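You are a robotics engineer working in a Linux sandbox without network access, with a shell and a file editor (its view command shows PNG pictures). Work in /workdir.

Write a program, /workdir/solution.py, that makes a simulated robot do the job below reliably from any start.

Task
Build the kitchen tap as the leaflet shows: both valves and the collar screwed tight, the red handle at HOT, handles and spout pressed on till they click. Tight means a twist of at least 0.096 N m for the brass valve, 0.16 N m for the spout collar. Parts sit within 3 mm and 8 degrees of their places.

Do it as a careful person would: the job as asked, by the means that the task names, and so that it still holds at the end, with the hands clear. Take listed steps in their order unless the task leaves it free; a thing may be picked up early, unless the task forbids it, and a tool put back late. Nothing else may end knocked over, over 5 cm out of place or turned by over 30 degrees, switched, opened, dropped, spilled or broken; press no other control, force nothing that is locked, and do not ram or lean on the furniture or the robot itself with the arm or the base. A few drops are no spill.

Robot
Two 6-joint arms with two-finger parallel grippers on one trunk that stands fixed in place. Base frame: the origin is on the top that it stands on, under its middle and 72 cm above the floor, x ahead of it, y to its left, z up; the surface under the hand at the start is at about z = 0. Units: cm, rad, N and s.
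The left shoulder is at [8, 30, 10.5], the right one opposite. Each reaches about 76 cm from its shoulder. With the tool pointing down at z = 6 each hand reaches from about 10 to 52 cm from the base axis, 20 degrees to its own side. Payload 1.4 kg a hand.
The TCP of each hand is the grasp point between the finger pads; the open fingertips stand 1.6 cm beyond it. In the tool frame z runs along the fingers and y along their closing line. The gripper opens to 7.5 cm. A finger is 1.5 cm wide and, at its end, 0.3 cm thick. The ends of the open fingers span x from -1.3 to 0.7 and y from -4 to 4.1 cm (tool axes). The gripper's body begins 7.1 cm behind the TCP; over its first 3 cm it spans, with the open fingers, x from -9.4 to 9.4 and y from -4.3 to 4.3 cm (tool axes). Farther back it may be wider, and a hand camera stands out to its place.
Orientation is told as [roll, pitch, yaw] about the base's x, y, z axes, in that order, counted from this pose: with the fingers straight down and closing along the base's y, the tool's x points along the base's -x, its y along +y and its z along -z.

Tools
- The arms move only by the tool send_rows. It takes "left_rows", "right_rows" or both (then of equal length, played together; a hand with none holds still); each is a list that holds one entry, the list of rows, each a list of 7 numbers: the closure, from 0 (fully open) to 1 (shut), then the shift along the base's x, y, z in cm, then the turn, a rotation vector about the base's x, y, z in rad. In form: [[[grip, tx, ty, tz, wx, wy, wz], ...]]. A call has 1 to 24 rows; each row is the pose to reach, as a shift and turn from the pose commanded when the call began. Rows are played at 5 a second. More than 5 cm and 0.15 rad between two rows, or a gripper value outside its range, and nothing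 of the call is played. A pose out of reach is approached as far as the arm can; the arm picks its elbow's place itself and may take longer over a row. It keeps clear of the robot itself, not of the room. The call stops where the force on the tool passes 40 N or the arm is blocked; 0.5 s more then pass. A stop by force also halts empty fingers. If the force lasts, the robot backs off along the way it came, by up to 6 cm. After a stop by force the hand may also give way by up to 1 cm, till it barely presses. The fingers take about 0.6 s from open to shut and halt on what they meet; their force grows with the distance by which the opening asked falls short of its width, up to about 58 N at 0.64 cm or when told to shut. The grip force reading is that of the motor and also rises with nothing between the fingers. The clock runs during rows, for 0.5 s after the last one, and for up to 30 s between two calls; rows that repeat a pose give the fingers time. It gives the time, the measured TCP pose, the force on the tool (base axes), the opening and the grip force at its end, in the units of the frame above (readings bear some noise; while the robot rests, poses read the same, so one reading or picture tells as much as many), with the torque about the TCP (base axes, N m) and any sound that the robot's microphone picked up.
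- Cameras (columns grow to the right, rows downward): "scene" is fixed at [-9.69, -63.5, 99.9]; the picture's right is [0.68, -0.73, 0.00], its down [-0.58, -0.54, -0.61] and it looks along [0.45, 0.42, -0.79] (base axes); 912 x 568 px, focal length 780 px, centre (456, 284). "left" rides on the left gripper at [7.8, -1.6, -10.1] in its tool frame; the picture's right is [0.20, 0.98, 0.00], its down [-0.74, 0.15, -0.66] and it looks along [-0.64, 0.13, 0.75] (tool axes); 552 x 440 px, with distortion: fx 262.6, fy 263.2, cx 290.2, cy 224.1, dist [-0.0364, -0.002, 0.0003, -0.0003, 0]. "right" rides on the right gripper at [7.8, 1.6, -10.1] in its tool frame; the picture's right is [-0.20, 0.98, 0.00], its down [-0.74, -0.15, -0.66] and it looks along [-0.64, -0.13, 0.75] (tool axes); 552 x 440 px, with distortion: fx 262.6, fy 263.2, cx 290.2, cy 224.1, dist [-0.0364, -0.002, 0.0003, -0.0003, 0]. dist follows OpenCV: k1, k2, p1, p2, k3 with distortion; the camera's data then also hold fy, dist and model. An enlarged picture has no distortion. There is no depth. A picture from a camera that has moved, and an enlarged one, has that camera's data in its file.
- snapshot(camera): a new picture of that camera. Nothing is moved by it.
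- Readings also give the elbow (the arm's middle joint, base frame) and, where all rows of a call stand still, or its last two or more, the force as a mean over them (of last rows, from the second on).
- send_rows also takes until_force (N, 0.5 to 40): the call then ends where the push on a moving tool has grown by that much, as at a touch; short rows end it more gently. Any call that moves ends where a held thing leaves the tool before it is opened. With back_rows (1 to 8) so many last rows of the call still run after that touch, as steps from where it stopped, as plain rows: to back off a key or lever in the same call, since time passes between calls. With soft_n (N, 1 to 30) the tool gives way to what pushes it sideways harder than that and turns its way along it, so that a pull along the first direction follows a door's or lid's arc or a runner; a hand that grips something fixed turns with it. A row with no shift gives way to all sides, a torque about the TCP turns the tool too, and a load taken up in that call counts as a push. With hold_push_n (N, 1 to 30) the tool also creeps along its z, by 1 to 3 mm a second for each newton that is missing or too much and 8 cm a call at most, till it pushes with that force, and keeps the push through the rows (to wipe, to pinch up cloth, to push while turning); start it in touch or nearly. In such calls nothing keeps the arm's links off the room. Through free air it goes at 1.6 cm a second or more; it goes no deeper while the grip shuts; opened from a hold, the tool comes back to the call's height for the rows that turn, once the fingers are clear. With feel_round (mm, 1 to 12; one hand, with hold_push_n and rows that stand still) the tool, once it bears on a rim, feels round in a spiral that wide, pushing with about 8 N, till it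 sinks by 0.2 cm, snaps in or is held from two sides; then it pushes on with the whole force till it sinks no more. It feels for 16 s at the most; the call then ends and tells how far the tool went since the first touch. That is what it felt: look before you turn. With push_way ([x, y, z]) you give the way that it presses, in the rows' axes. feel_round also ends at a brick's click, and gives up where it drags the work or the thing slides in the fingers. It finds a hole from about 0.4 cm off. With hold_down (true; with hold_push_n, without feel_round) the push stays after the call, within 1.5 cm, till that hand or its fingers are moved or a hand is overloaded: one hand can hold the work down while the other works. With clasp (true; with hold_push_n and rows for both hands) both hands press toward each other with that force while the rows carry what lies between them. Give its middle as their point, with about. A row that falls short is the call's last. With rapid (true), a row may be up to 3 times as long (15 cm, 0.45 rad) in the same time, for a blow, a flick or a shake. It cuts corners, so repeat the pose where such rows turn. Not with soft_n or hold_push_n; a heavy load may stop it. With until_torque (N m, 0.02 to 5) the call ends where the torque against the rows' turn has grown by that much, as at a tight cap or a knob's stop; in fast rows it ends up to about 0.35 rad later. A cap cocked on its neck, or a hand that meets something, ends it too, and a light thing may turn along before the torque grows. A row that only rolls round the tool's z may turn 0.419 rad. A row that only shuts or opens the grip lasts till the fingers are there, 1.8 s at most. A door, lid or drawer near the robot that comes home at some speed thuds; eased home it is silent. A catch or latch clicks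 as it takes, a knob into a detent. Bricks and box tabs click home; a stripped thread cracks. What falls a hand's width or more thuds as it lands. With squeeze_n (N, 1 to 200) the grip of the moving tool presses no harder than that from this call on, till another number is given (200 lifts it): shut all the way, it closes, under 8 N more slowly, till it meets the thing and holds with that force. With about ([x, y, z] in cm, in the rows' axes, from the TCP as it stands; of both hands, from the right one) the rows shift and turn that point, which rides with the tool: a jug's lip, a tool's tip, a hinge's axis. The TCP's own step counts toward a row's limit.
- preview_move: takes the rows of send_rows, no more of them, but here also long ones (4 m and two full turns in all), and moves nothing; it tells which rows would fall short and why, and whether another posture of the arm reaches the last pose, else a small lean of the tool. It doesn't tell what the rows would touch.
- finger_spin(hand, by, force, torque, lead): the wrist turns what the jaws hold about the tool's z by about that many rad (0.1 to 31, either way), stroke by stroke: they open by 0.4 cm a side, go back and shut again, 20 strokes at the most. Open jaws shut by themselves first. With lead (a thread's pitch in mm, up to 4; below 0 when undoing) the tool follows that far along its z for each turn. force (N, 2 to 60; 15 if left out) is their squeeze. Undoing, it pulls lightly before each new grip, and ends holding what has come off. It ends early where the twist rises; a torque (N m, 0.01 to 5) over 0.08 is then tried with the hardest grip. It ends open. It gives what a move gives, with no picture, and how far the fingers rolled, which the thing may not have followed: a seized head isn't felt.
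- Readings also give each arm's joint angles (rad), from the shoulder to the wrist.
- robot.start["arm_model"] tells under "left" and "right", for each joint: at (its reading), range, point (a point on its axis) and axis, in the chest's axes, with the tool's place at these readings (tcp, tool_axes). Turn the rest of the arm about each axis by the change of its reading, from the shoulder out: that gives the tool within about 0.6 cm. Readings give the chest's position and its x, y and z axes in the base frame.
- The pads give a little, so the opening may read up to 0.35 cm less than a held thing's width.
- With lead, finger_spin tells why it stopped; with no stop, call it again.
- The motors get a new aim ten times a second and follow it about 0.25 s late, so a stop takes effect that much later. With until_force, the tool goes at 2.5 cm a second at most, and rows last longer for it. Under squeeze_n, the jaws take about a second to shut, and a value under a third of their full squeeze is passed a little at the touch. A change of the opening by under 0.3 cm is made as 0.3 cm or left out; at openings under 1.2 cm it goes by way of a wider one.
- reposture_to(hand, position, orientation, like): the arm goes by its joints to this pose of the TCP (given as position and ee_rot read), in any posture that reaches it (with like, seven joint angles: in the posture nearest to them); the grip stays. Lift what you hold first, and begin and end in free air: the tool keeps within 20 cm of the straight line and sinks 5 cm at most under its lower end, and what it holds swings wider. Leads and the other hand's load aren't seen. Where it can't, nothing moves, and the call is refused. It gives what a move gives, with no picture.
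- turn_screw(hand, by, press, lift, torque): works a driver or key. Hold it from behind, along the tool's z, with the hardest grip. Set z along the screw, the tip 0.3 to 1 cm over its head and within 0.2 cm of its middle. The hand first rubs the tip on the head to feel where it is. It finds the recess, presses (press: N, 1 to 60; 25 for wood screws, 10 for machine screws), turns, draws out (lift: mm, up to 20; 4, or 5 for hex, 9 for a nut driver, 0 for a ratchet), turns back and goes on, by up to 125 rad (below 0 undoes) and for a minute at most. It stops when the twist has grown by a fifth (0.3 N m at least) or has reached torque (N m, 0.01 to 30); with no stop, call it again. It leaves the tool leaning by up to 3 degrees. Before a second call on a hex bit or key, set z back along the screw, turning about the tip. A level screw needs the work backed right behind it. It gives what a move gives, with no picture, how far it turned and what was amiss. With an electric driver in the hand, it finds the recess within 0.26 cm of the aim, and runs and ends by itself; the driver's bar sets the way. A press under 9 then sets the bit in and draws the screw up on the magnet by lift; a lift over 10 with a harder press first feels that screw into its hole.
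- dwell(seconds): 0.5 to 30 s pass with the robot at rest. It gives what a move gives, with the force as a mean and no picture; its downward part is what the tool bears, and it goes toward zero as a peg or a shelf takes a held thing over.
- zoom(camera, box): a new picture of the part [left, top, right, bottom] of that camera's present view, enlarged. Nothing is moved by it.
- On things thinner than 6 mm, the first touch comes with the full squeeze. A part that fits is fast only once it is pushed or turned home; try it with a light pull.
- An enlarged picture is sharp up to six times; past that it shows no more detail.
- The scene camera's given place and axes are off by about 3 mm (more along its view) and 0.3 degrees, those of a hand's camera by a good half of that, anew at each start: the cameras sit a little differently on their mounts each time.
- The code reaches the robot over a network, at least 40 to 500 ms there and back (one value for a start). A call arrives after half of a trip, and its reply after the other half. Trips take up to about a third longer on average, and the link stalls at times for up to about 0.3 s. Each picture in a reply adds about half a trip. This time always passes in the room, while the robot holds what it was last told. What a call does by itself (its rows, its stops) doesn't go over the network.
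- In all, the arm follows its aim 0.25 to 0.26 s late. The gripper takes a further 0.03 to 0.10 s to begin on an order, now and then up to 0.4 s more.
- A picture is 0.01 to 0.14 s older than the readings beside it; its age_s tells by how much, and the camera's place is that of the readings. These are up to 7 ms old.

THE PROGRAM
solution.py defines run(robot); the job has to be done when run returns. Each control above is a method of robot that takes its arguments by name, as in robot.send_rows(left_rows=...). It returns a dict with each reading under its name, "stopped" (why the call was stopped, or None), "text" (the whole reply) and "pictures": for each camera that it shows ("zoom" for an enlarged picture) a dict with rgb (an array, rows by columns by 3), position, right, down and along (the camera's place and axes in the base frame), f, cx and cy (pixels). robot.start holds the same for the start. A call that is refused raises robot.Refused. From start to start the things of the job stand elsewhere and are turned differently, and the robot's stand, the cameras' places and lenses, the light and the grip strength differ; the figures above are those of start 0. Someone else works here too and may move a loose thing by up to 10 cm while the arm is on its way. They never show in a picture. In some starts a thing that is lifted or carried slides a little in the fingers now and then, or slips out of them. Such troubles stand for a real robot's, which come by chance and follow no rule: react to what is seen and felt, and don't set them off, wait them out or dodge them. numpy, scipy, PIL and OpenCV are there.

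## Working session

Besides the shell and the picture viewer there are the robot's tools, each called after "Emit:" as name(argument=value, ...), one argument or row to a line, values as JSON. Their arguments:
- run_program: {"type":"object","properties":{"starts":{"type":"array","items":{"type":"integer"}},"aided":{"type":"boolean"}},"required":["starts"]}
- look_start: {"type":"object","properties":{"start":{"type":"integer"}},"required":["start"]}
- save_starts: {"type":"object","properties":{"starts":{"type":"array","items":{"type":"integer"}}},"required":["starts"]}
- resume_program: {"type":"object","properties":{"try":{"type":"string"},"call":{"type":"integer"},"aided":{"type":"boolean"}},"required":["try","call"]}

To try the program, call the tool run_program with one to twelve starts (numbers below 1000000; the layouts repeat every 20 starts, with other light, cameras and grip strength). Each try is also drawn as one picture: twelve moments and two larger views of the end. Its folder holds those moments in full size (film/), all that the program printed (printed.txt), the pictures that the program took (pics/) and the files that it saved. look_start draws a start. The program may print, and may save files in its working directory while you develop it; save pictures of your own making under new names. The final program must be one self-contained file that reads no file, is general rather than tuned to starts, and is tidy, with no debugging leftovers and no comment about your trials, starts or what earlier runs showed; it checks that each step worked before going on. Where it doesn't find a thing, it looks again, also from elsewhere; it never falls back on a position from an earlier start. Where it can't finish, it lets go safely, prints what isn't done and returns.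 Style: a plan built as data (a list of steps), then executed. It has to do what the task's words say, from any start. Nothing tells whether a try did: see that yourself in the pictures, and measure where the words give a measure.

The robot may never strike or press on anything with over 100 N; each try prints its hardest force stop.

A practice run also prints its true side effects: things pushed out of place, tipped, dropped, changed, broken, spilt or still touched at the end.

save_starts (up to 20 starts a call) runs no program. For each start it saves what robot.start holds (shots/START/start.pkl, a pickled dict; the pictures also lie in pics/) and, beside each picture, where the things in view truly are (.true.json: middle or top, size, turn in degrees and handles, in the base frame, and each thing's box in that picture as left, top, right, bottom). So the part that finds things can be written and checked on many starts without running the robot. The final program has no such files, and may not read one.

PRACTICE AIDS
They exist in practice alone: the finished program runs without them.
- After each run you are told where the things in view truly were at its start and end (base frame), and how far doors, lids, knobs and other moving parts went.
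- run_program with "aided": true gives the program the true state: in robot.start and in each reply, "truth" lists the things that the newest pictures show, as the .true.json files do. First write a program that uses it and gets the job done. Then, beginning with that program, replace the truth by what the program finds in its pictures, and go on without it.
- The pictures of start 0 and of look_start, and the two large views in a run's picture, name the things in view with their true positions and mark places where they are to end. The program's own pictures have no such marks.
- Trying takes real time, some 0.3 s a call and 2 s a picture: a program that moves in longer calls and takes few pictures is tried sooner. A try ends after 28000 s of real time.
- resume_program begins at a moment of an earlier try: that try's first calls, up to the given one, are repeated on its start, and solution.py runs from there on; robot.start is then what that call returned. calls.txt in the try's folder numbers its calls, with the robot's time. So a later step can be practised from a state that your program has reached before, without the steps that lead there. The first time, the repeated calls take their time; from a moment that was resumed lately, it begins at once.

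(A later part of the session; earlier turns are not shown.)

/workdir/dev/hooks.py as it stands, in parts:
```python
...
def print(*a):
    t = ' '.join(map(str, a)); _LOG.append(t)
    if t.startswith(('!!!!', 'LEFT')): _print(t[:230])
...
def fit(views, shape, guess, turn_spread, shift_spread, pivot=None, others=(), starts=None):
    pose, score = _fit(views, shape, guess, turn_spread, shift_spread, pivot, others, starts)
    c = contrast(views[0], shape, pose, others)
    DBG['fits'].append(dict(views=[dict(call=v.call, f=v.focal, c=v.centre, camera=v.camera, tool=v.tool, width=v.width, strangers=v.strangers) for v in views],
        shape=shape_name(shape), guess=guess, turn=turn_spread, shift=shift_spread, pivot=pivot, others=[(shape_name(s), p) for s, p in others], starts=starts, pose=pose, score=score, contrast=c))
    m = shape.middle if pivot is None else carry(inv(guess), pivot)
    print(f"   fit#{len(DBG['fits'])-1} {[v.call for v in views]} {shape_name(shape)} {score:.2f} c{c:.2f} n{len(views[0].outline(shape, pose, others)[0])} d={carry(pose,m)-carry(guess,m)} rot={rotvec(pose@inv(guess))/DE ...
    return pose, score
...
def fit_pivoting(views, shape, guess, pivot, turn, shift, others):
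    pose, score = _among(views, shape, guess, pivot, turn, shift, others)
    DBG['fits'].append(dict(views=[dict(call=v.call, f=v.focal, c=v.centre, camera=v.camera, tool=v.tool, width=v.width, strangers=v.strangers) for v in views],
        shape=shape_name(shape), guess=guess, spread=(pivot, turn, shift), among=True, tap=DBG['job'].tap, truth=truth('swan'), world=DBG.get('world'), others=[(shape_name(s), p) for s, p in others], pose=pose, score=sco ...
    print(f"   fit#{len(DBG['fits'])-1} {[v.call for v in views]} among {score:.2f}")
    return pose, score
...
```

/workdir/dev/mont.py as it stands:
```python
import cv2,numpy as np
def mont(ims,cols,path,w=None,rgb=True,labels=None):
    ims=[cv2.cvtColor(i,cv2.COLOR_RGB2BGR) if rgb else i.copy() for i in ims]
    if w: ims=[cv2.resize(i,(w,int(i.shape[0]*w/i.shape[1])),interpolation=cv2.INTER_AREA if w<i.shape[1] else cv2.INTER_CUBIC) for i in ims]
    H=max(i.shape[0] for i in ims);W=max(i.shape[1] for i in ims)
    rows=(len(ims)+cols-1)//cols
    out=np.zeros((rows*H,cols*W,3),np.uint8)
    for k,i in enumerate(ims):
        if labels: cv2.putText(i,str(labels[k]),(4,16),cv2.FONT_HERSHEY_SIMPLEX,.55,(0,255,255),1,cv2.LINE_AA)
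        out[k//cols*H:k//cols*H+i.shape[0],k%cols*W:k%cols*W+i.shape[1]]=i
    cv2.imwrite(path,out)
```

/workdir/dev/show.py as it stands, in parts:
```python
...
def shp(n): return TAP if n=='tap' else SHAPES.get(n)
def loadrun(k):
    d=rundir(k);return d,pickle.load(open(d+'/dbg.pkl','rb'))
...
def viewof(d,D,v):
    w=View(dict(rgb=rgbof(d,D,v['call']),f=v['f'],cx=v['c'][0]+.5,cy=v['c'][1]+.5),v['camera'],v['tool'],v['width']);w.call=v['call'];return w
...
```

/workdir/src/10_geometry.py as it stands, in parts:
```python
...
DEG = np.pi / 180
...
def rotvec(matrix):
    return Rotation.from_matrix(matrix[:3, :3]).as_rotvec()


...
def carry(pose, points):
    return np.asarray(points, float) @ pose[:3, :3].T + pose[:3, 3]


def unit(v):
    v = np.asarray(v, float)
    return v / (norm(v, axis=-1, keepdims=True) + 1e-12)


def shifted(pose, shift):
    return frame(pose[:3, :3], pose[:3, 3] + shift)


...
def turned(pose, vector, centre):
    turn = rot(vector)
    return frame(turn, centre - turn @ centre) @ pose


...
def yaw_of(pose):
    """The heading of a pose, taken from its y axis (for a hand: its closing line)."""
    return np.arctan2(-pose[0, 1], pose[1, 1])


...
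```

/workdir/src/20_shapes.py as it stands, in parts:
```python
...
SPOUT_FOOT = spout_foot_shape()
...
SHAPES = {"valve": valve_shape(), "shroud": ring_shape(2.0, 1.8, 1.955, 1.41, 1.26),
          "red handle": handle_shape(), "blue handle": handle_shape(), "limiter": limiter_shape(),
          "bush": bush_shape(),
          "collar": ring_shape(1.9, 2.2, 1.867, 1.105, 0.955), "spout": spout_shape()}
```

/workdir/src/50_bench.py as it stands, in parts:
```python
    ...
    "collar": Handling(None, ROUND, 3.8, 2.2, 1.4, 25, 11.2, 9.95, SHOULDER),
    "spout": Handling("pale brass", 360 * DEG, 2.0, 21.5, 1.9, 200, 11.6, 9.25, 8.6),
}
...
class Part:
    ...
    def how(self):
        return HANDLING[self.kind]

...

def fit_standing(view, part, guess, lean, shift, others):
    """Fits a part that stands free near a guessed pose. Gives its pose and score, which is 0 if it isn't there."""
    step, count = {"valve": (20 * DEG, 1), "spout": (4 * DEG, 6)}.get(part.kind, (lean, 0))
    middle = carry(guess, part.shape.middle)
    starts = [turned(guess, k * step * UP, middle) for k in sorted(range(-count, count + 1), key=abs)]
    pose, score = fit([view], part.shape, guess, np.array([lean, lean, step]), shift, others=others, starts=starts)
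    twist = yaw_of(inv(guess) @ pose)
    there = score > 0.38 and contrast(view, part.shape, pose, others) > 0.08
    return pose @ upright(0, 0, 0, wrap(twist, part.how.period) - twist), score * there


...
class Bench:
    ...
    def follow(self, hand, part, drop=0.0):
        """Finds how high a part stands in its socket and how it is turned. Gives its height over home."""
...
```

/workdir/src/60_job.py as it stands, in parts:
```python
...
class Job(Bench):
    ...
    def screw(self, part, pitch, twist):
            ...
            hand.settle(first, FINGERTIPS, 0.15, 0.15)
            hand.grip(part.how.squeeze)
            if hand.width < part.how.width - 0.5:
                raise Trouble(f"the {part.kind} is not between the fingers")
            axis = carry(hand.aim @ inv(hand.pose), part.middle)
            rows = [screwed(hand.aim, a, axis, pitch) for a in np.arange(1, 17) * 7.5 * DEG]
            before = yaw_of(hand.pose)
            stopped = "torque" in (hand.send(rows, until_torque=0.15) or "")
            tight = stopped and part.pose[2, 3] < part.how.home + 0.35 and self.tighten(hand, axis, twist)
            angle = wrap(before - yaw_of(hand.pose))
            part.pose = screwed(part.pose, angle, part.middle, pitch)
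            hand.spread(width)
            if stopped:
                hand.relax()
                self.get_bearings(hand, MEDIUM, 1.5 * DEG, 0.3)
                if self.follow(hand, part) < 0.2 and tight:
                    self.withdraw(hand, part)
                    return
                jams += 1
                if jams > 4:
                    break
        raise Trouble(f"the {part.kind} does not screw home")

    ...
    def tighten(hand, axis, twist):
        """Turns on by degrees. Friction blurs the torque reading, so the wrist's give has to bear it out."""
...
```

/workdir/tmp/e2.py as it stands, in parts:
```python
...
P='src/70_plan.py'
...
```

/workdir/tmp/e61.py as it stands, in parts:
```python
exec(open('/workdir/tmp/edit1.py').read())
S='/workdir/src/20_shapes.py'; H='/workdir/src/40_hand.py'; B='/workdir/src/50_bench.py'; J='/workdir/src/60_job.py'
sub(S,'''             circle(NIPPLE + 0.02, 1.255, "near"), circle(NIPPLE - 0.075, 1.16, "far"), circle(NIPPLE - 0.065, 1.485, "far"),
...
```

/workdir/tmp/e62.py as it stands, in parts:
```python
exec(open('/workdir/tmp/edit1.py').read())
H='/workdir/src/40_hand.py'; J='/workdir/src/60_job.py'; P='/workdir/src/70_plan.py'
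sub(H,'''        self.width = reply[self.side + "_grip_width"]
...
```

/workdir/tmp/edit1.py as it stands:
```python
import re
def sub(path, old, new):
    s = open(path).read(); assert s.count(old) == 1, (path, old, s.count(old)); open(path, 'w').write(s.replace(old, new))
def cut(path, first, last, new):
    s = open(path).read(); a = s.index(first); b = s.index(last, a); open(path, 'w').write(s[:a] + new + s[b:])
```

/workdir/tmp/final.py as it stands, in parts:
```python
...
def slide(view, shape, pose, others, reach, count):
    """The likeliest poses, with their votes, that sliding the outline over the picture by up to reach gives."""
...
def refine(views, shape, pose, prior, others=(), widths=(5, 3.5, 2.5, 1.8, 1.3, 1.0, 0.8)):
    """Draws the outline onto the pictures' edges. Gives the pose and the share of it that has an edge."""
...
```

View /workdir/tmp/a.png

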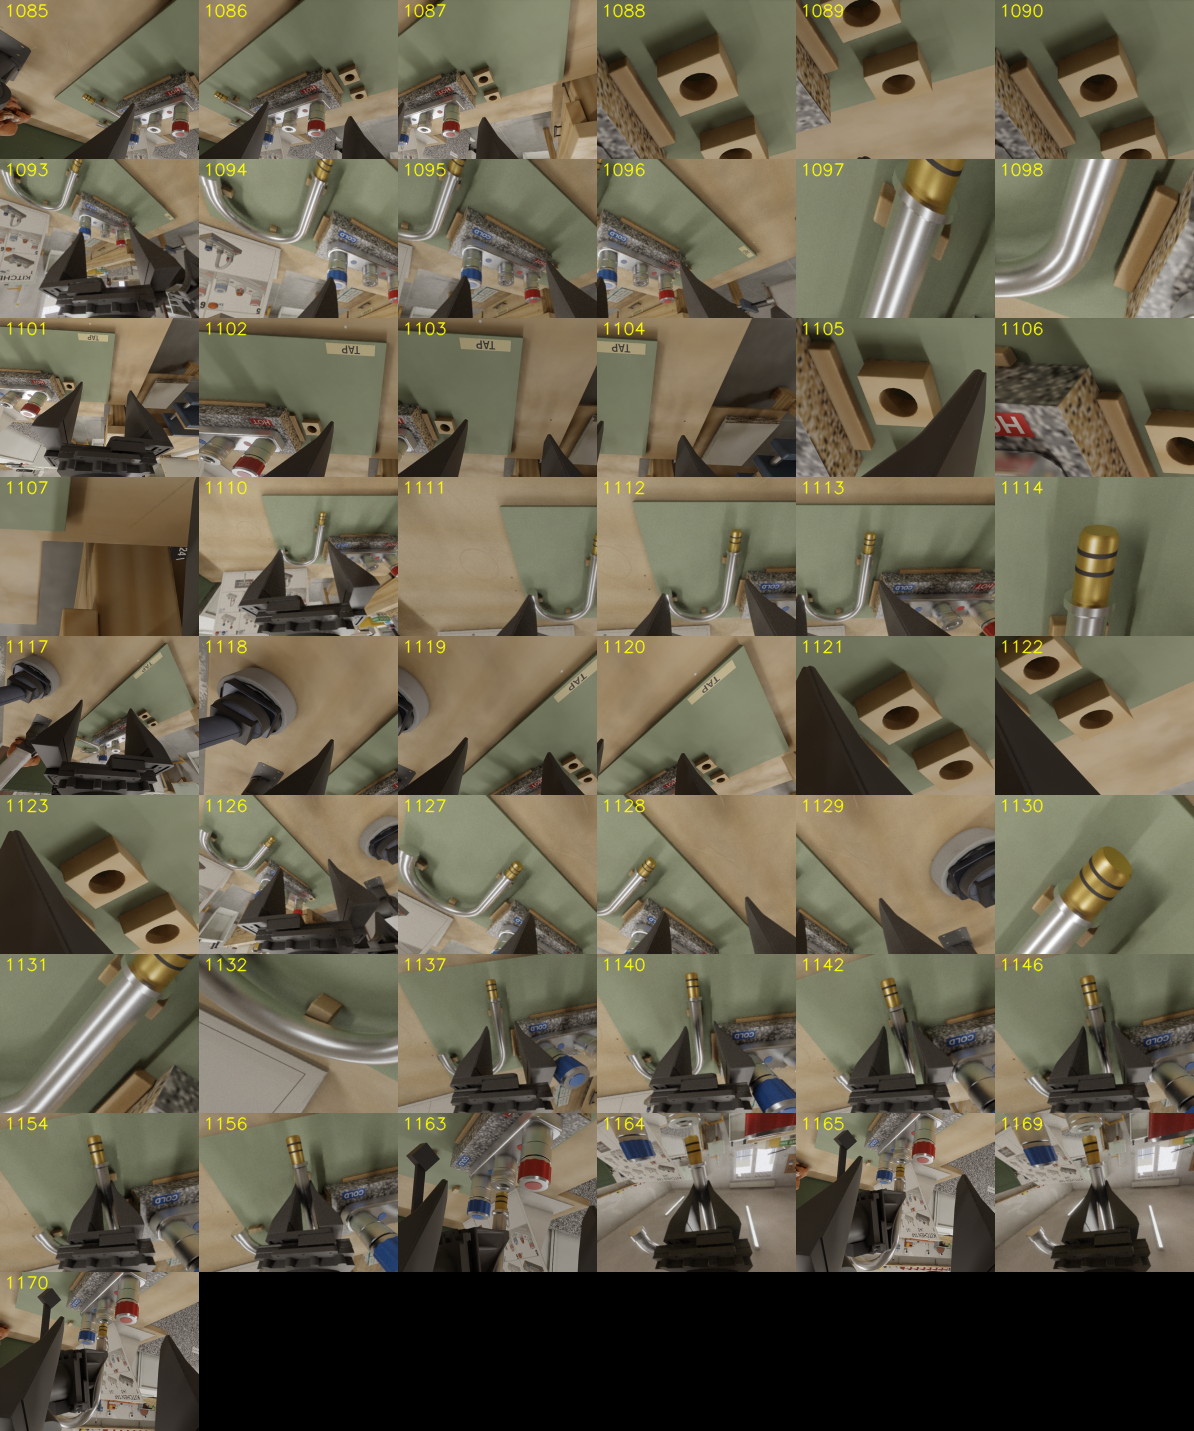

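```bash
cd /workdir; cat > tmp/t66.py <<'E'
import sys; sys.path.insert(0,'/workdir/dev')
from show import *
import time
for run in sorted(glob.glob('/workdir/runs/028_*')):
    d,D=loadrun(os.path.basename(run))
    fs=[f for f in D['fits'] if f['shape']=='spout' and not f.get('among') and np.max(f['shift'])==1.3]
    f=fs[0]; v=viewof(d,D,f['views'][0]); v.strangers=f['views'][0]['strangers']
    others=[(shp(a),b) for a,b in f['others']]; S=SHAPES['spout']; g=f['guess']; mid=carry(g,S.middle)
    prior=g,mid,f['turn'],f['shift']
    res=[]
    for s in f['starts']:
        for p,vote in slide(v,S,s,others,3.3,2):
            q,sc=refine([v],S,p,prior,others); res.append((sc,vote,rotvec(q@inv(g))/DEG,carry(q,S.middle)-mid))
    res.sort(key=lambda r:-r[1]); best=max(range(len(res)),key=lambda i:res[i][0])
    print(run[-2:],f"was {f['score']:.2f} rot {rotvec(f['pose']@inv(g))/DEG} | best {res[best][0]:.2f} rank {best} rot {res[best][2]} d {res[best][3]} | top",' '.join('%.2f'%r[0] for r in res[:8]))
E
python3 tmp/t66.py
```

```text
32 was 0.52 rot [-2.13  0.54 -1.32] | best 0.52 rank 1 rot [-2.15  0.54 -1.33] d [-0.26 -0.12 -0.  ] | top 0.39 0.52 0.39 0.37 0.39 0.51 0.52 0.38
33 was 0.59 rot [-3.81  1.47 -1.29] | best 0.59 rank 3 rot [-3.82  1.48 -1.29] d [-0.5  -0.75 -0.14] | top 0.40 0.39 0.44 0.59 0.37 0.34 0.36 0.35
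34 was 0.56 rot [ 2.84  1.44 -0.51] | best 0.56 rank 1 rot [ 2.84  1.44 -0.51] d [-0.49  0.85  0.95] | top 0.47 0.56 0.39 0.38 0.41 0.35 0.45 0.38
35 was 0.56 rot [-1.61 -0.03 -1.13] | best 0.57 rank 6 rot [-1.61 -0.05 -1.13] d [-0.4  -0.39 -0.12] | top 0.40 0.39 0.56 0.36 0.37 0.42 0.57 0.37
36 was 0.59 rot [-1.09  0.02  1.19] | best 0.59 rank 3 rot [-1.09  0.02  1.19] d [-0.32 -0.12 -0.26] | top 0.42 0.37 0.33 0.59 0.29 0.41 0.42 0.55
37 was 0.59 rot [-1.97 -0.08  1.25] | best 0.59 rank 2 rot [-1.97 -0.08  1.25] d [ 0.2  -0.66 -0.49] | top 0.41 0.41 0.59 0.41 0.41 0.39 0.34 0.43
38 was 0.60 rot [ 0.4  -0.42 -0.99] | best 0.60 rank 6 rot [ 0.39 -0.4  -0.98] d [-0.25 -0.11 -0.18] | top 0.39 0.40 0.60 0.35 0.36 0.60 0.60 0.40
39 was 0.38 rot [-1.95 -3.64  6.31] | best 0.38 rank 5 rot [-1.95 -3.64  6.31] d [ 0.65 -0.86 -0.56] | top 0.38 0.38 0.28 0.36 0.36 0.38 0.35 0.35
40 was 0.57 rot [-1.45  0.31 -0.64] | best 0.57 rank 2 rot [-1.45  0.31 -0.64] d [-0.29 -1.09 -0.7 ] | top 0.39 0.40 0.57 0.44 0.39 0.37 0.40 0.36
41 was 0.71 rot [2.88 0.83 1.51] | best 0.71 rank 2 rot [2.88 0.83 1.51] d [-0.61  1.    0.81] | top 0.53 0.71 0.71 0.40 0.33 0.43 0.67 0.44
42 was 0.42 rot [-2.3  -3.3  -5.72] | best 0.42 rank 3 rot [-2.3  -3.3  -5.72] d [ 0.33 -1.23 -0.24] | top 0.40 0.40 0.39 0.42 0.41 0.37 0.32 0.39
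43 was 0.70 rot [-1.18  2.28  1.1 ] | best 0.70 rank 0 rot [-1.18  2.28  1.1 ] d [-0.68  0.48  0.38] | top 0.70 0.53 0.60 0.42 0.65 0.39 0.39 0.31
```

```bash
cd /workdir; cat > tmp/t67.py <<'E'
import sys; sys.path.insert(0,'/workdir/dev')
from show import *
import time
from multiprocessing import Pool
cv2.setNumThreads(1)
def one(run):
    d,D=loadrun(os.path.basename(run)); out=[]
    fs=[f for f in D['fits'] if f['shape']=='spout' and not f.get('among') and np.size(f['turn'])==3 and len(f['views'])==1 and f['guess'][2,3]<5]
    for f in fs[:2]:
        v=viewof(d,D,f['views'][0]); v.strangers=f['views'][0].get('strangers',[])
        others=[(shp(a),b) for a,b in f['others']]; S=SHAPES['spout']; g=f['guess']; p=f['pose']
        t=time.time(); sc=f['score']; line=f"was {sc:.2f}"
        for _ in range(2):
            q,s2=fit_pivoting([v],S,p,carry(p,SPOUT_FOOT.middle),np.array([2.5,2.5,4])*DEG,np.ones(3)*0.4,others)
            line+=f" -> {s2:.2f}"
            if s2>sc: p,sc=q,s2
        out.append(line+f" rot {rotvec(p@inv(g))/DEG} {time.time()-t:.1f}s")
    return run[-11:]+' '+' | '.join(out)
runs=[r for r in sorted(glob.glob('/workdir/runs/028_*')+glob.glob('/workdir/runs/024_*')) if os.path.exists(r+'/dbg.pkl')]
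with Pool(4) as P:
    for l in P.imap(one,runs): print(l)
E
OMP_NUM_THREADS=1 python3 tmp/t67.py 2>&1 | cut -c1-170
```

```text
024_start20 was 0.47 -> 0.44 -> 0.44 rot [ 3.23 -0.01 -5.76] 3.0s | was 0.55 -> 0.51 -> 0.51 rot [ 1.03 -0.32  4.63] 2.8s
024_start21 was 0.53 -> 0.52 -> 0.52 rot [1.62 0.37 0.15] 2.6s | was 0.55 -> 0.54 -> 0.54 rot [ 0.48  0.07 -0.17] 2.8s
024_start22 was 0.72 -> 0.72 -> 0.72 rot [-2.33 -0.06 -4.09] 3.0s | was 0.66 -> 0.67 -> 0.67 rot [ 0.54 -0.26 -0.4 ] 2.7s
024_start23 was 0.58 -> 0.58 -> 0.58 rot [ 0.2   1.67 -1.12] 2.9s | was 0.58 -> 0.56 -> 0.56 rot [-0.3   0.   -0.16] 2.6s
024_start24 was 0.60 -> 0.59 -> 0.59 rot [-3.21  0.25 -0.77] 2.6s | was 0.60 -> 0.59 -> 0.59 rot [ 0.14 -0.09 -0.08] 2.8s
024_start25 was 0.54 -> 0.51 -> 0.51 rot [-4.84  5.5  -0.22] 2.7s | was 0.59 -> 0.59 -> 0.59 rot [ 3.95 -2.3  -0.46] 2.8s
024_start26 was 0.58 -> 0.57 -> 0.57 rot [-1.48  0.96 -0.28] 2.6s | was 0.55 -> 0.54 -> 0.54 rot [ 0.4  -0.08 -0.03] 2.7s
024_start27 was 0.53 -> 0.54 -> 0.54 rot [-0.73  2.65 -1.23] 2.7s | was 0.53 -> 0.53 -> 0.53 rot [-0.4   0.62  0.26] 2.7s
024_start28 
024_start29 
024_start30 was 0.67 -> 0.66 -> 0.66 rot [-3.02  1.11  0.24] 2.6s | was 0.64 -> 0.63 -> 0.63 rot [ 0.33 -0.16 -0.  ] 2.7s
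024_start31 
028_start32 was 0.52 -> 0.52 -> 0.52 rot [-2.13  0.54 -1.32] 2.7s | was 0.52 -> 0.52 -> 0.52 rot [1.6  0.14 0.1 ] 2.7s
028_start33 was 0.59 -> 0.59 -> 0.59 rot [-3.81  1.47 -1.29] 2.7s | was 0.60 -> 0.60 -> 0.60 rot [-0.34 -0.26  0.02] 2.7s
028_start34 was 0.56 -> 0.56 -> 0.56 rot [ 2.84  1.44 -0.51] 2.7s | was 0.55 -> 0.55 -> 0.55 rot [ 0.73 -0.31 -0.18] 2.7s
028_start35 was 0.56 -> 0.57 -> 0.57 rot [-1.7  -0.03 -1.11] 2.7s | was 0.59 -> 0.60 -> 0.59 rot [ 0.01 -0.07  0.05] 2.8s
028_start36 was 0.59 -> 0.59 -> 0.59 rot [-1.09  0.02  1.19] 2.6s | was 0.59 -> 0.59 -> 0.59 rot [ 0.14 -0.12  0.03] 2.7s
028_start37 was 0.59 -> 0.59 -> 0.59 rot [-2.12 -0.05  1.29] 2.5s | was 0.57 -> 0.57 -> 0.57 rot [ 0.31 -0.23 -0.05] 2.6s
028_start38 was 0.60 -> 0.60 -> 0.60 rot [ 0.41 -0.42 -0.99] 2.7s | was 0.59 -> 0.59 -> 0.60 rot [ 0.22  0.   -0.13] 2.9s
028_start39 was 0.38 -> 0.39 -> 0.39 rot [-2.35 -3.76  6.38] 2.6s | was 0.37 -> 0.38 -> 0.38 rot [ 2.06 -1.23 -0.16] 2.6s
028_start40 was 0.57 -> 0.58 -> 0.58 rot [-3.19  0.21 -0.79] 2.6s | was 0.55 -> 0.56 -> 0.56 rot [-1.46 -0.1  -0.37] 2.5s
028_start41 was 0.71 -> 0.71 -> 0.71 rot [2.88 0.83 1.51] 2.7s | was 0.64 -> 0.65 -> 0.65 rot [ 1.78  0.07 -0.06] 2.5s
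028_start42 was 0.42 -> 0.59 -> 0.58 rot [-2.1  -0.89 -1.46] 2.5s | was 0.55 -> 0.56 -> 0.56 rot [0.3  2.42 4.18] 2.4s
028_start43 was 0.70 -> 0.69 -> 0.69 rot [-1.18  2.28  1.1 ] 1.2s | was 0.70 -> 0.70 -> 0.70 rot [-0.09  0.01  0.09] 1.2s
```

```bash
cd /workdir; cat > tmp/t68.py <<'E'
import sys; sys.path.insert(0,'/workdir/dev')
from show import *
from multiprocessing import Pool
cv2.setNumThreads(1)
def setup(run):
    d,D=loadrun(run)
    f=[f for f in D['fits'] if f['shape']=='spout' and not f.get('among') and np.max(f['shift'])==1.3][0]
    v=viewof(d,D,f['views'][0]); v.strangers=f['views'][0].get('strangers',[])
    return f,v,[(shp(a),b) for a,b in f['others']]
def one(run):
    f,v,others=setup(run); S=SHAPES['spout']; g=f['guess']; mid=carry(g,S.middle)
    # foot first, then swing the whole about it
    foot,fs=fit([v],SPOUT_FOOT,g,np.array([1,1,2])*DEG,1.3,others=others)
    piv=carry(foot,SPOUT_FOOT.middle); g2=shifted(g,piv-carry(g,SPOUT_FOOT.middle))
    q,s=fit_pivoting([v],S,g2,piv,np.array([2.5,2.5,4])*DEG,np.ones(3)*0.6,others)
    line=f"{run[-11:]} was {f['score']:.2f} {rotvec(f['pose']@inv(g))/DEG} foot {fs:.2f} {piv-carry(g,SPOUT_FOOT.middle)} -> {s:.2f} {rotvec(q@inv(g))/DEG} {carry(q,S.middle)-mid}"
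    if run.endswith(('39','20')):
        rng=np.random.default_rng(0); res=[]
        for i in range(150):
            s0=shifted(turned(g2,rng.normal(size=3)*(3,3,4)*DEG,piv),unit(piv-v.eye)*rng.normal())
            p,sc=refine([v],S,s0,(g,mid,f['turn'],f['shift']),others); res.append((sc,rotvec(p@inv(g))/DEG,carry(p,S.middle)-mid))
        res.sort(key=lambda r:-r[0]); line+=f"\n   brute {res[0]} {[round(r[0],2) for r in res[:40:4]]}"
    return line
runs=[f'028_start{k}' for k in range(32,44)]+[f'024_start{k}' for k in (20,21,22,23,24,25,26,27,30)]
with Pool(4) as P:
    for l in P.imap(one,runs): print(l)
E
OMP_NUM_THREADS=1 python3 tmp/t68.py 2>&1 | sed 's/  */ /g' | cut -c1-190
```

```text
028_start32 was 0.52 [-2.13 0.54 -1.32] foot 0.64 [-0.23 -0.06 0.17] -> 0.51 [-0.19 0.74 -1.12] [-0.25 -0.12 0.03]
028_start33 was 0.59 [-3.81 1.47 -1.29] foot 0.69 [-0.46 -0.68 0.11] -> 0.59 [-3.76 1.47 -1.3 ] [-0.5 -0.75 -0.14]
028_start34 was 0.56 [ 2.84 1.44 -0.51] foot 0.63 [-0.45 0.85 1.23] -> 0.56 [ 2.84 1.45 -0.51] [-0.49 0.85 0.96]
028_start35 was 0.56 [-1.61 -0.03 -1.13] foot 0.68 [-0.39 -0.33 -0.01] -> 0.57 [-1.57 -0.04 -1.14] [-0.4 -0.39 -0.12]
028_start36 was 0.59 [-1.09 0.02 1.19] foot 0.68 [-0.3 -0.2 -0.13] -> 0.59 [-1.06 0.04 1.18] [-0.32 -0.12 -0.26]
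028_start37 was 0.59 [-1.97 -0.08 1.25] foot 0.72 [ 0.21 -0.73 -0.42] -> 0.59 [-1.91 -0.11 1.23] [ 0.2 -0.66 -0.49]
028_start38 was 0.60 [ 0.4 -0.42 -0.99] foot 0.67 [-0.25 -0.06 -0.11] -> 0.60 [ 0.38 -0.39 -0.99] [-0.25 -0.11 -0.17]
028_start39 was 0.38 [-1.95 -3.64 6.31] foot 0.61 [ 0.65 -1.21 -0.63] -> 0.46 [-0.2 -0.95 0.14] [ 0.66 -1.21 -0.57]
 brute (0.49808596589810017, array([-1.86, -1.52, -0.1 ]), array([ 0.66, -1.22, -0.59])) [0.5, 0.5, 0.5, 0.5, 0.5, 0.5, 0.5, 0.46, 0.46, 0.46]
028_start40 was 0.57 [-1.45 0.31 -0.64] foot 0.70 [-0.27 -1.04 -0.57] -> 0.57 [-1.43 0.29 -0.65] [-0.29 -1.09 -0.7 ]
028_start41 was 0.71 [2.88 0.83 1.51] foot 0.72 [-0.57 0.88 1.02] -> 0.71 [2.88 0.83 1.51] [-0.61 1. 0.81]
028_start42 was 0.42 [-2.3 -3.3 -5.72] foot 0.71 [ 0.3 -0.87 -0.66] -> 0.58 [-2.08 -0.81 -1.45] [ 0.3 -0.96 -0.68]
028_start43 was 0.70 [-1.18 2.28 1.1 ] foot 0.67 [-0.62 0.38 0.73] -> 0.69 [-1.13 2.29 1.09] [-0.68 0.48 0.39]
024_start20 was 0.47 [ 3.23 -0.01 -5.76] foot 0.69 [-0.15 -0.93 -0.66] -> 0.57 [-1.22 -0.02 -1.04] [-0.16 -1.01 -0.74]
 brute (0.5914028738756416, array([-3.01, -0.29, -1.16]), array([-0.16, -1.01, -0.76])) [0.59, 0.59, 0.57, 0.57, 0.57, 0.56, 0.56, 0.56, 0.56, 0.56]
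024_start21 was 0.53 [1.62 0.37 0.15] foot 0.64 [-0.35 0.73 0.82] -> 0.52 [ 2.38 -0.03 -0.14] [-0.37 0.75 0.7 ]
024_start22 was 0.72 [-2.33 -0.06 -4.09] foot 0.71 [-0.08 -0.72 -0.59] -> 0.72 [-1.91 -0.35 -4.21] [-0.08 -0.96 -0.68]
024_start23 was 0.58 [ 0.2 1.67 -1.12] foot 0.68 [-0.56 0.36 0.71] -> 0.58 [ 0.35 1.67 -1.14] [-0.61 0.3 0.45]
024_start24 was 0.60 [-3.21 0.25 -0.77] foot 0.67 [-0.2 -0.99 -0.15] -> 0.59 [-2.75 -0.06 -0.96] [-0.22 -1.05 -0.25]
024_start25 was 0.54 [-4.84 5.5 -0.22] foot 0.64 [-0.7 0.96 0.9 ] -> 0.57 [ 0.58 1.46 -0.77] [-0.76 0.94 0.59]
024_start26 was 0.58 [-1.48 0.96 -0.28] foot 0.72 [-0.3 -0.14 0.16] -> 0.57 [-0.8 0.55 -0.54] [-0.33 -0.16 -0.03]
024_start27 was 0.53 [ 0.63 2.4 -1.11] foot 0.69 [-0.7 -0.47 0.23] -> 0.54 [-0.7 2.61 -1.23] [-0.76 -0.53 -0.12]
024_start30 was 0.67 [-3.02 1.11 0.24] foot 0.68 [-0.61 -0.4 0.09] -> 0.66 [-2.63 0.91 0.12] [-0.64 -0.38 -0.13]
```

```bash
cd /workdir; python3 - <<'E'
exec(open('/workdir/tmp/edit1.py').read())
B='/workdir/src/50_bench.py'
sub(B,'''def fit_standing(view''','''def fit_by_foot(view, guess, shift, others):
    """Fits the loose spout starting from its brass foot, as the glints on its tube can mislead."""
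    foot, _ = fit([view], SPOUT_FOOT, guess, np.array([1, 1, 2]) * DEG, shift, others=others)
    pivot = carry(foot, SPOUT_FOOT.middle)
    guess = shifted(guess, pivot - carry(guess, SPOUT_FOOT.middle))
    return fit_pivoting([view], SHAPES["spout"], guess, pivot, np.array([2.5, 2.5, 4]) * DEG, np.full(3, 0.6), others)


def fit_standing(view''')
sub(B,'''    twist = yaw_of(inv(guess) @ pose)
''','''    if part.kind == "spout" and not part.socket:
        by_foot, better = fit_by_foot(view, guess, shift, others)
        if better > score + 0.03:
            pose, score = by_foot, better
    twist = yaw_of(inv(guess) @ pose)
''')
import re,glob,numpy as np
T=[];F=[]
for f in sorted(glob.glob('/workdir/runs/028_*/log.txt')):
    t=open(f).read()
    for m in re.finditer(r'foot (\S+) c(\S+) n(\d+).*\n  glints \[(\S+), (\S+)\]\n(?:.*\n)*?  identify \[ *(\S+) +(\S+) .*-> (\w+)',t):
        sc,c,g=float(m[1]),float(m[2]),max(float(m[4]),float(m[5])); p=np.array([float(m[6]),float(m[7])])
        (T if np.linalg.norm(p-(24.6,-20.6))<2.5 else F).append((f[-10:-8],sc,c,g,m[8]))
print('true',T); print('false n',len(F),'top glints',sorted(F,key=lambda r:-r[3])[:6],'top score',sorted(F,key=lambda r:-r[1])[:6])
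E
```

```text
true [('32', 0.41, 0.22, 0.66, 'spout'), ('33', 0.18, 0.18, 0.3, 'None'), ('33', 0.42, 0.19, 0.69, 'spout'), ('34', 0.43, 0.24, 0.64, 'spout'), ('35', 0.19, 0.18, 0.39, 'None'), ('35', 0.42, 0.2, 0.68, 'spout'), ('36', 0.44, 0.23, 0.64, 'spout'), ('37', 0.17, 0.19, 0.23, 'None'), ('37', 0.47, 0.22, 0.7, 'spout'), ('38', 0.26, 0.17, 0.6, 'None'), ('38', 0.43, 0.22, 0.67, 'spout'), ('39', 0.3, 0.17, 0.58, 'None'), ('39', 0.37, 0.19, 0.68, 'None'), ('39', 0.47, 0.21, 0.6, 'spout'), ('39', 0.41, 0.21, 0.63, 'spout'), ('40', 0.31, 0.17, 0.65, 'None'), ('40', 0.15, 0.2, 0.25, 'None'), ('40', 0.43, 0.21, 0.71, 'spout'), ('41', 0.27, 0.2, 0.71, 'None'), ('41', 0.5, 0.25, 0.72, 'spout'), ('42', 0.19, 0.21, 0.24, 'None'), ('42', 0.43, 0.21, 0.69, 'spout'), ('43', 0.5, 0.25, 0.74, 'spout')]
false n 46 top glints [('33', 0.24, 0.18, 0.45, 'None'), ('43', 0.19, 0.16, 0.44, 'None'), ('36', 0.22, 0.15, 0.42, 'None'), ('36', 0.2, 0.14, 0.36, 'None'), ('40', 0.24, 0.15, 0.32, 'None'), ('42', 0.19, 0.06, 0.31, 'valve')] top score [('37', 0.29, 0.11, 0.17, 'valve'), ('37', 0.28, 0.11, 0.13, 'None'), ('41', 0.28, 0.1, 0.2, 'valve'), ('34', 0.27, 0.1, 0.15, 'valve'), ('36', 0.27, 0.11, 0.15, 'valve'), ('40', 0.26, 0.09, 0.29, 'valve')]
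```

```bash
cd /workdir; python3 - <<'E'
exec(open('/workdir/tmp/edit1.py').read())
B='/workdir/src/50_bench.py'; J='/workdir/src/60_job.py'
sub(B,'200, 11.6, 9.25, 8.6),','200, 11.6, 9.25, 8.6, likeness=0.33),')
sub(J,'''            tight = stopped and part.pose[2, 3] < part.how.home + 0.35 and self.tighten(hand, axis, twist)
''','''            tight = stopped and part.pose[2, 3] < part.how.home + 0.35 and self.tighten(hand, axis, twist)
            felt = hand.torque[2]
''')
sub(J,'''                if self.follow(hand, part) < 0.2 and tight:
''','''                if self.follow(hand, part) < 0.2 and tight:
                    print(f"{part.kind} at {part.socket}: tightened with {felt:.2f} N m")
''')
E
python3 dev/lint.py | grep -v "unused local"; cat src/*.py > solution.py; python3 -m py_compile solution.py; cp solution.py tmp/final_v2.py; diff tmp/final_v1.py solution.py | grep '^>' | cut -c1-130
cat > tmp/t69.py <<'E'
import sys; sys.path.insert(0,'/workdir/dev')
from show import *
for run in ('028_start39','028_start42','028_start33'):
    d,D=loadrun(run)
    f=[f for f in D['fits'] if f['shape']=='spout' and not f.get('among') and np.max(f['shift'])==1.3][0]
    v=viewof(d,D,f['views'][0]); o=[(shp(a),b) for a,b in f['others']]
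    p,s=fit_standing(v,Part('spout',f['guess']),f['guess'],3*DEG,1.3,o); print(run,round(f['score'],2),'->',round(s,2),rotvec(p@inv(f['guess']))/DEG)
E
python3 tmp/t69.py
```

```text
unused globals {'run'}
unused methods {'__str__', '__init__'} unused attrs set()
unknown {'RIM', 'STIFFNESS'}
lines 1750 long []
>         self.torque = np.array(reply[self.side + "_torque"], float)
>     "spout": Handling("pale brass", 360 * DEG, 2.0, 21.5, 1.9, 200, 11.6, 9.25, 8.6, likeness=0.33),
> def fit_by_foot(view, guess, shift, others):
>     """Fits the loose spout starting from its brass foot, as the glints on its tube can mislead."""
>     foot, _ = fit([view], SPOUT_FOOT, guess, np.array([1, 1, 2]) * DEG, shift, others=others)
>     pivot = carry(foot, SPOUT_FOOT.middle)
>     guess = shifted(guess, pivot - carry(guess, SPOUT_FOOT.middle))
>     return fit_pivoting([view], SHAPES["spout"], guess, pivot, np.array([2.5, 2.5, 4]) * DEG, np.full(3, 0.6), others)
> 
> 
>     if part.kind == "spout" and not part.socket:
>         by_foot, better = fit_by_foot(view, guess, shift, others)
>         if better > score + 0.03:
>             pose, score = by_foot, better
>         """Turns the part home stroke by stroke, and then on till the wrist feels this twist (N m)."""
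>             felt = hand.torque[2]
>                     print(f"{part.kind} at {part.socket}: tightened with {felt:.2f} N m")
>         """Turns on by degrees. Friction blurs the torque reading, so the wrist's give has to bear it out."""
>         for _ in range(32):
>             by_give = -hand.lag[3] * Arm.STIFFNESS[-1] / 100
>             if by_give > twist + (0.2 if hand.torque[2] > twist else 0.5):
>                 if dip and force == 23:
>                     hand.circle(0.8)  # rocking it by its bore frees a part that is cocked
>     Step("valve", "COLD", Job.screw, (0.18, 0.35)),
>     Step("valve", "HOT", Job.screw, (0.18, 0.35)),
>     Step("collar", "middle", Job.screw, (0.15, 0.45)),
028_start39 0.38 -> 0.46 [-0.2  -0.95  0.14]
028_start42 0.42 -> 0.58 [-2.08 -0.81 -1.45]
028_start33 0.59 -> 0.59 [-3.81  1.47 -1.29]
```

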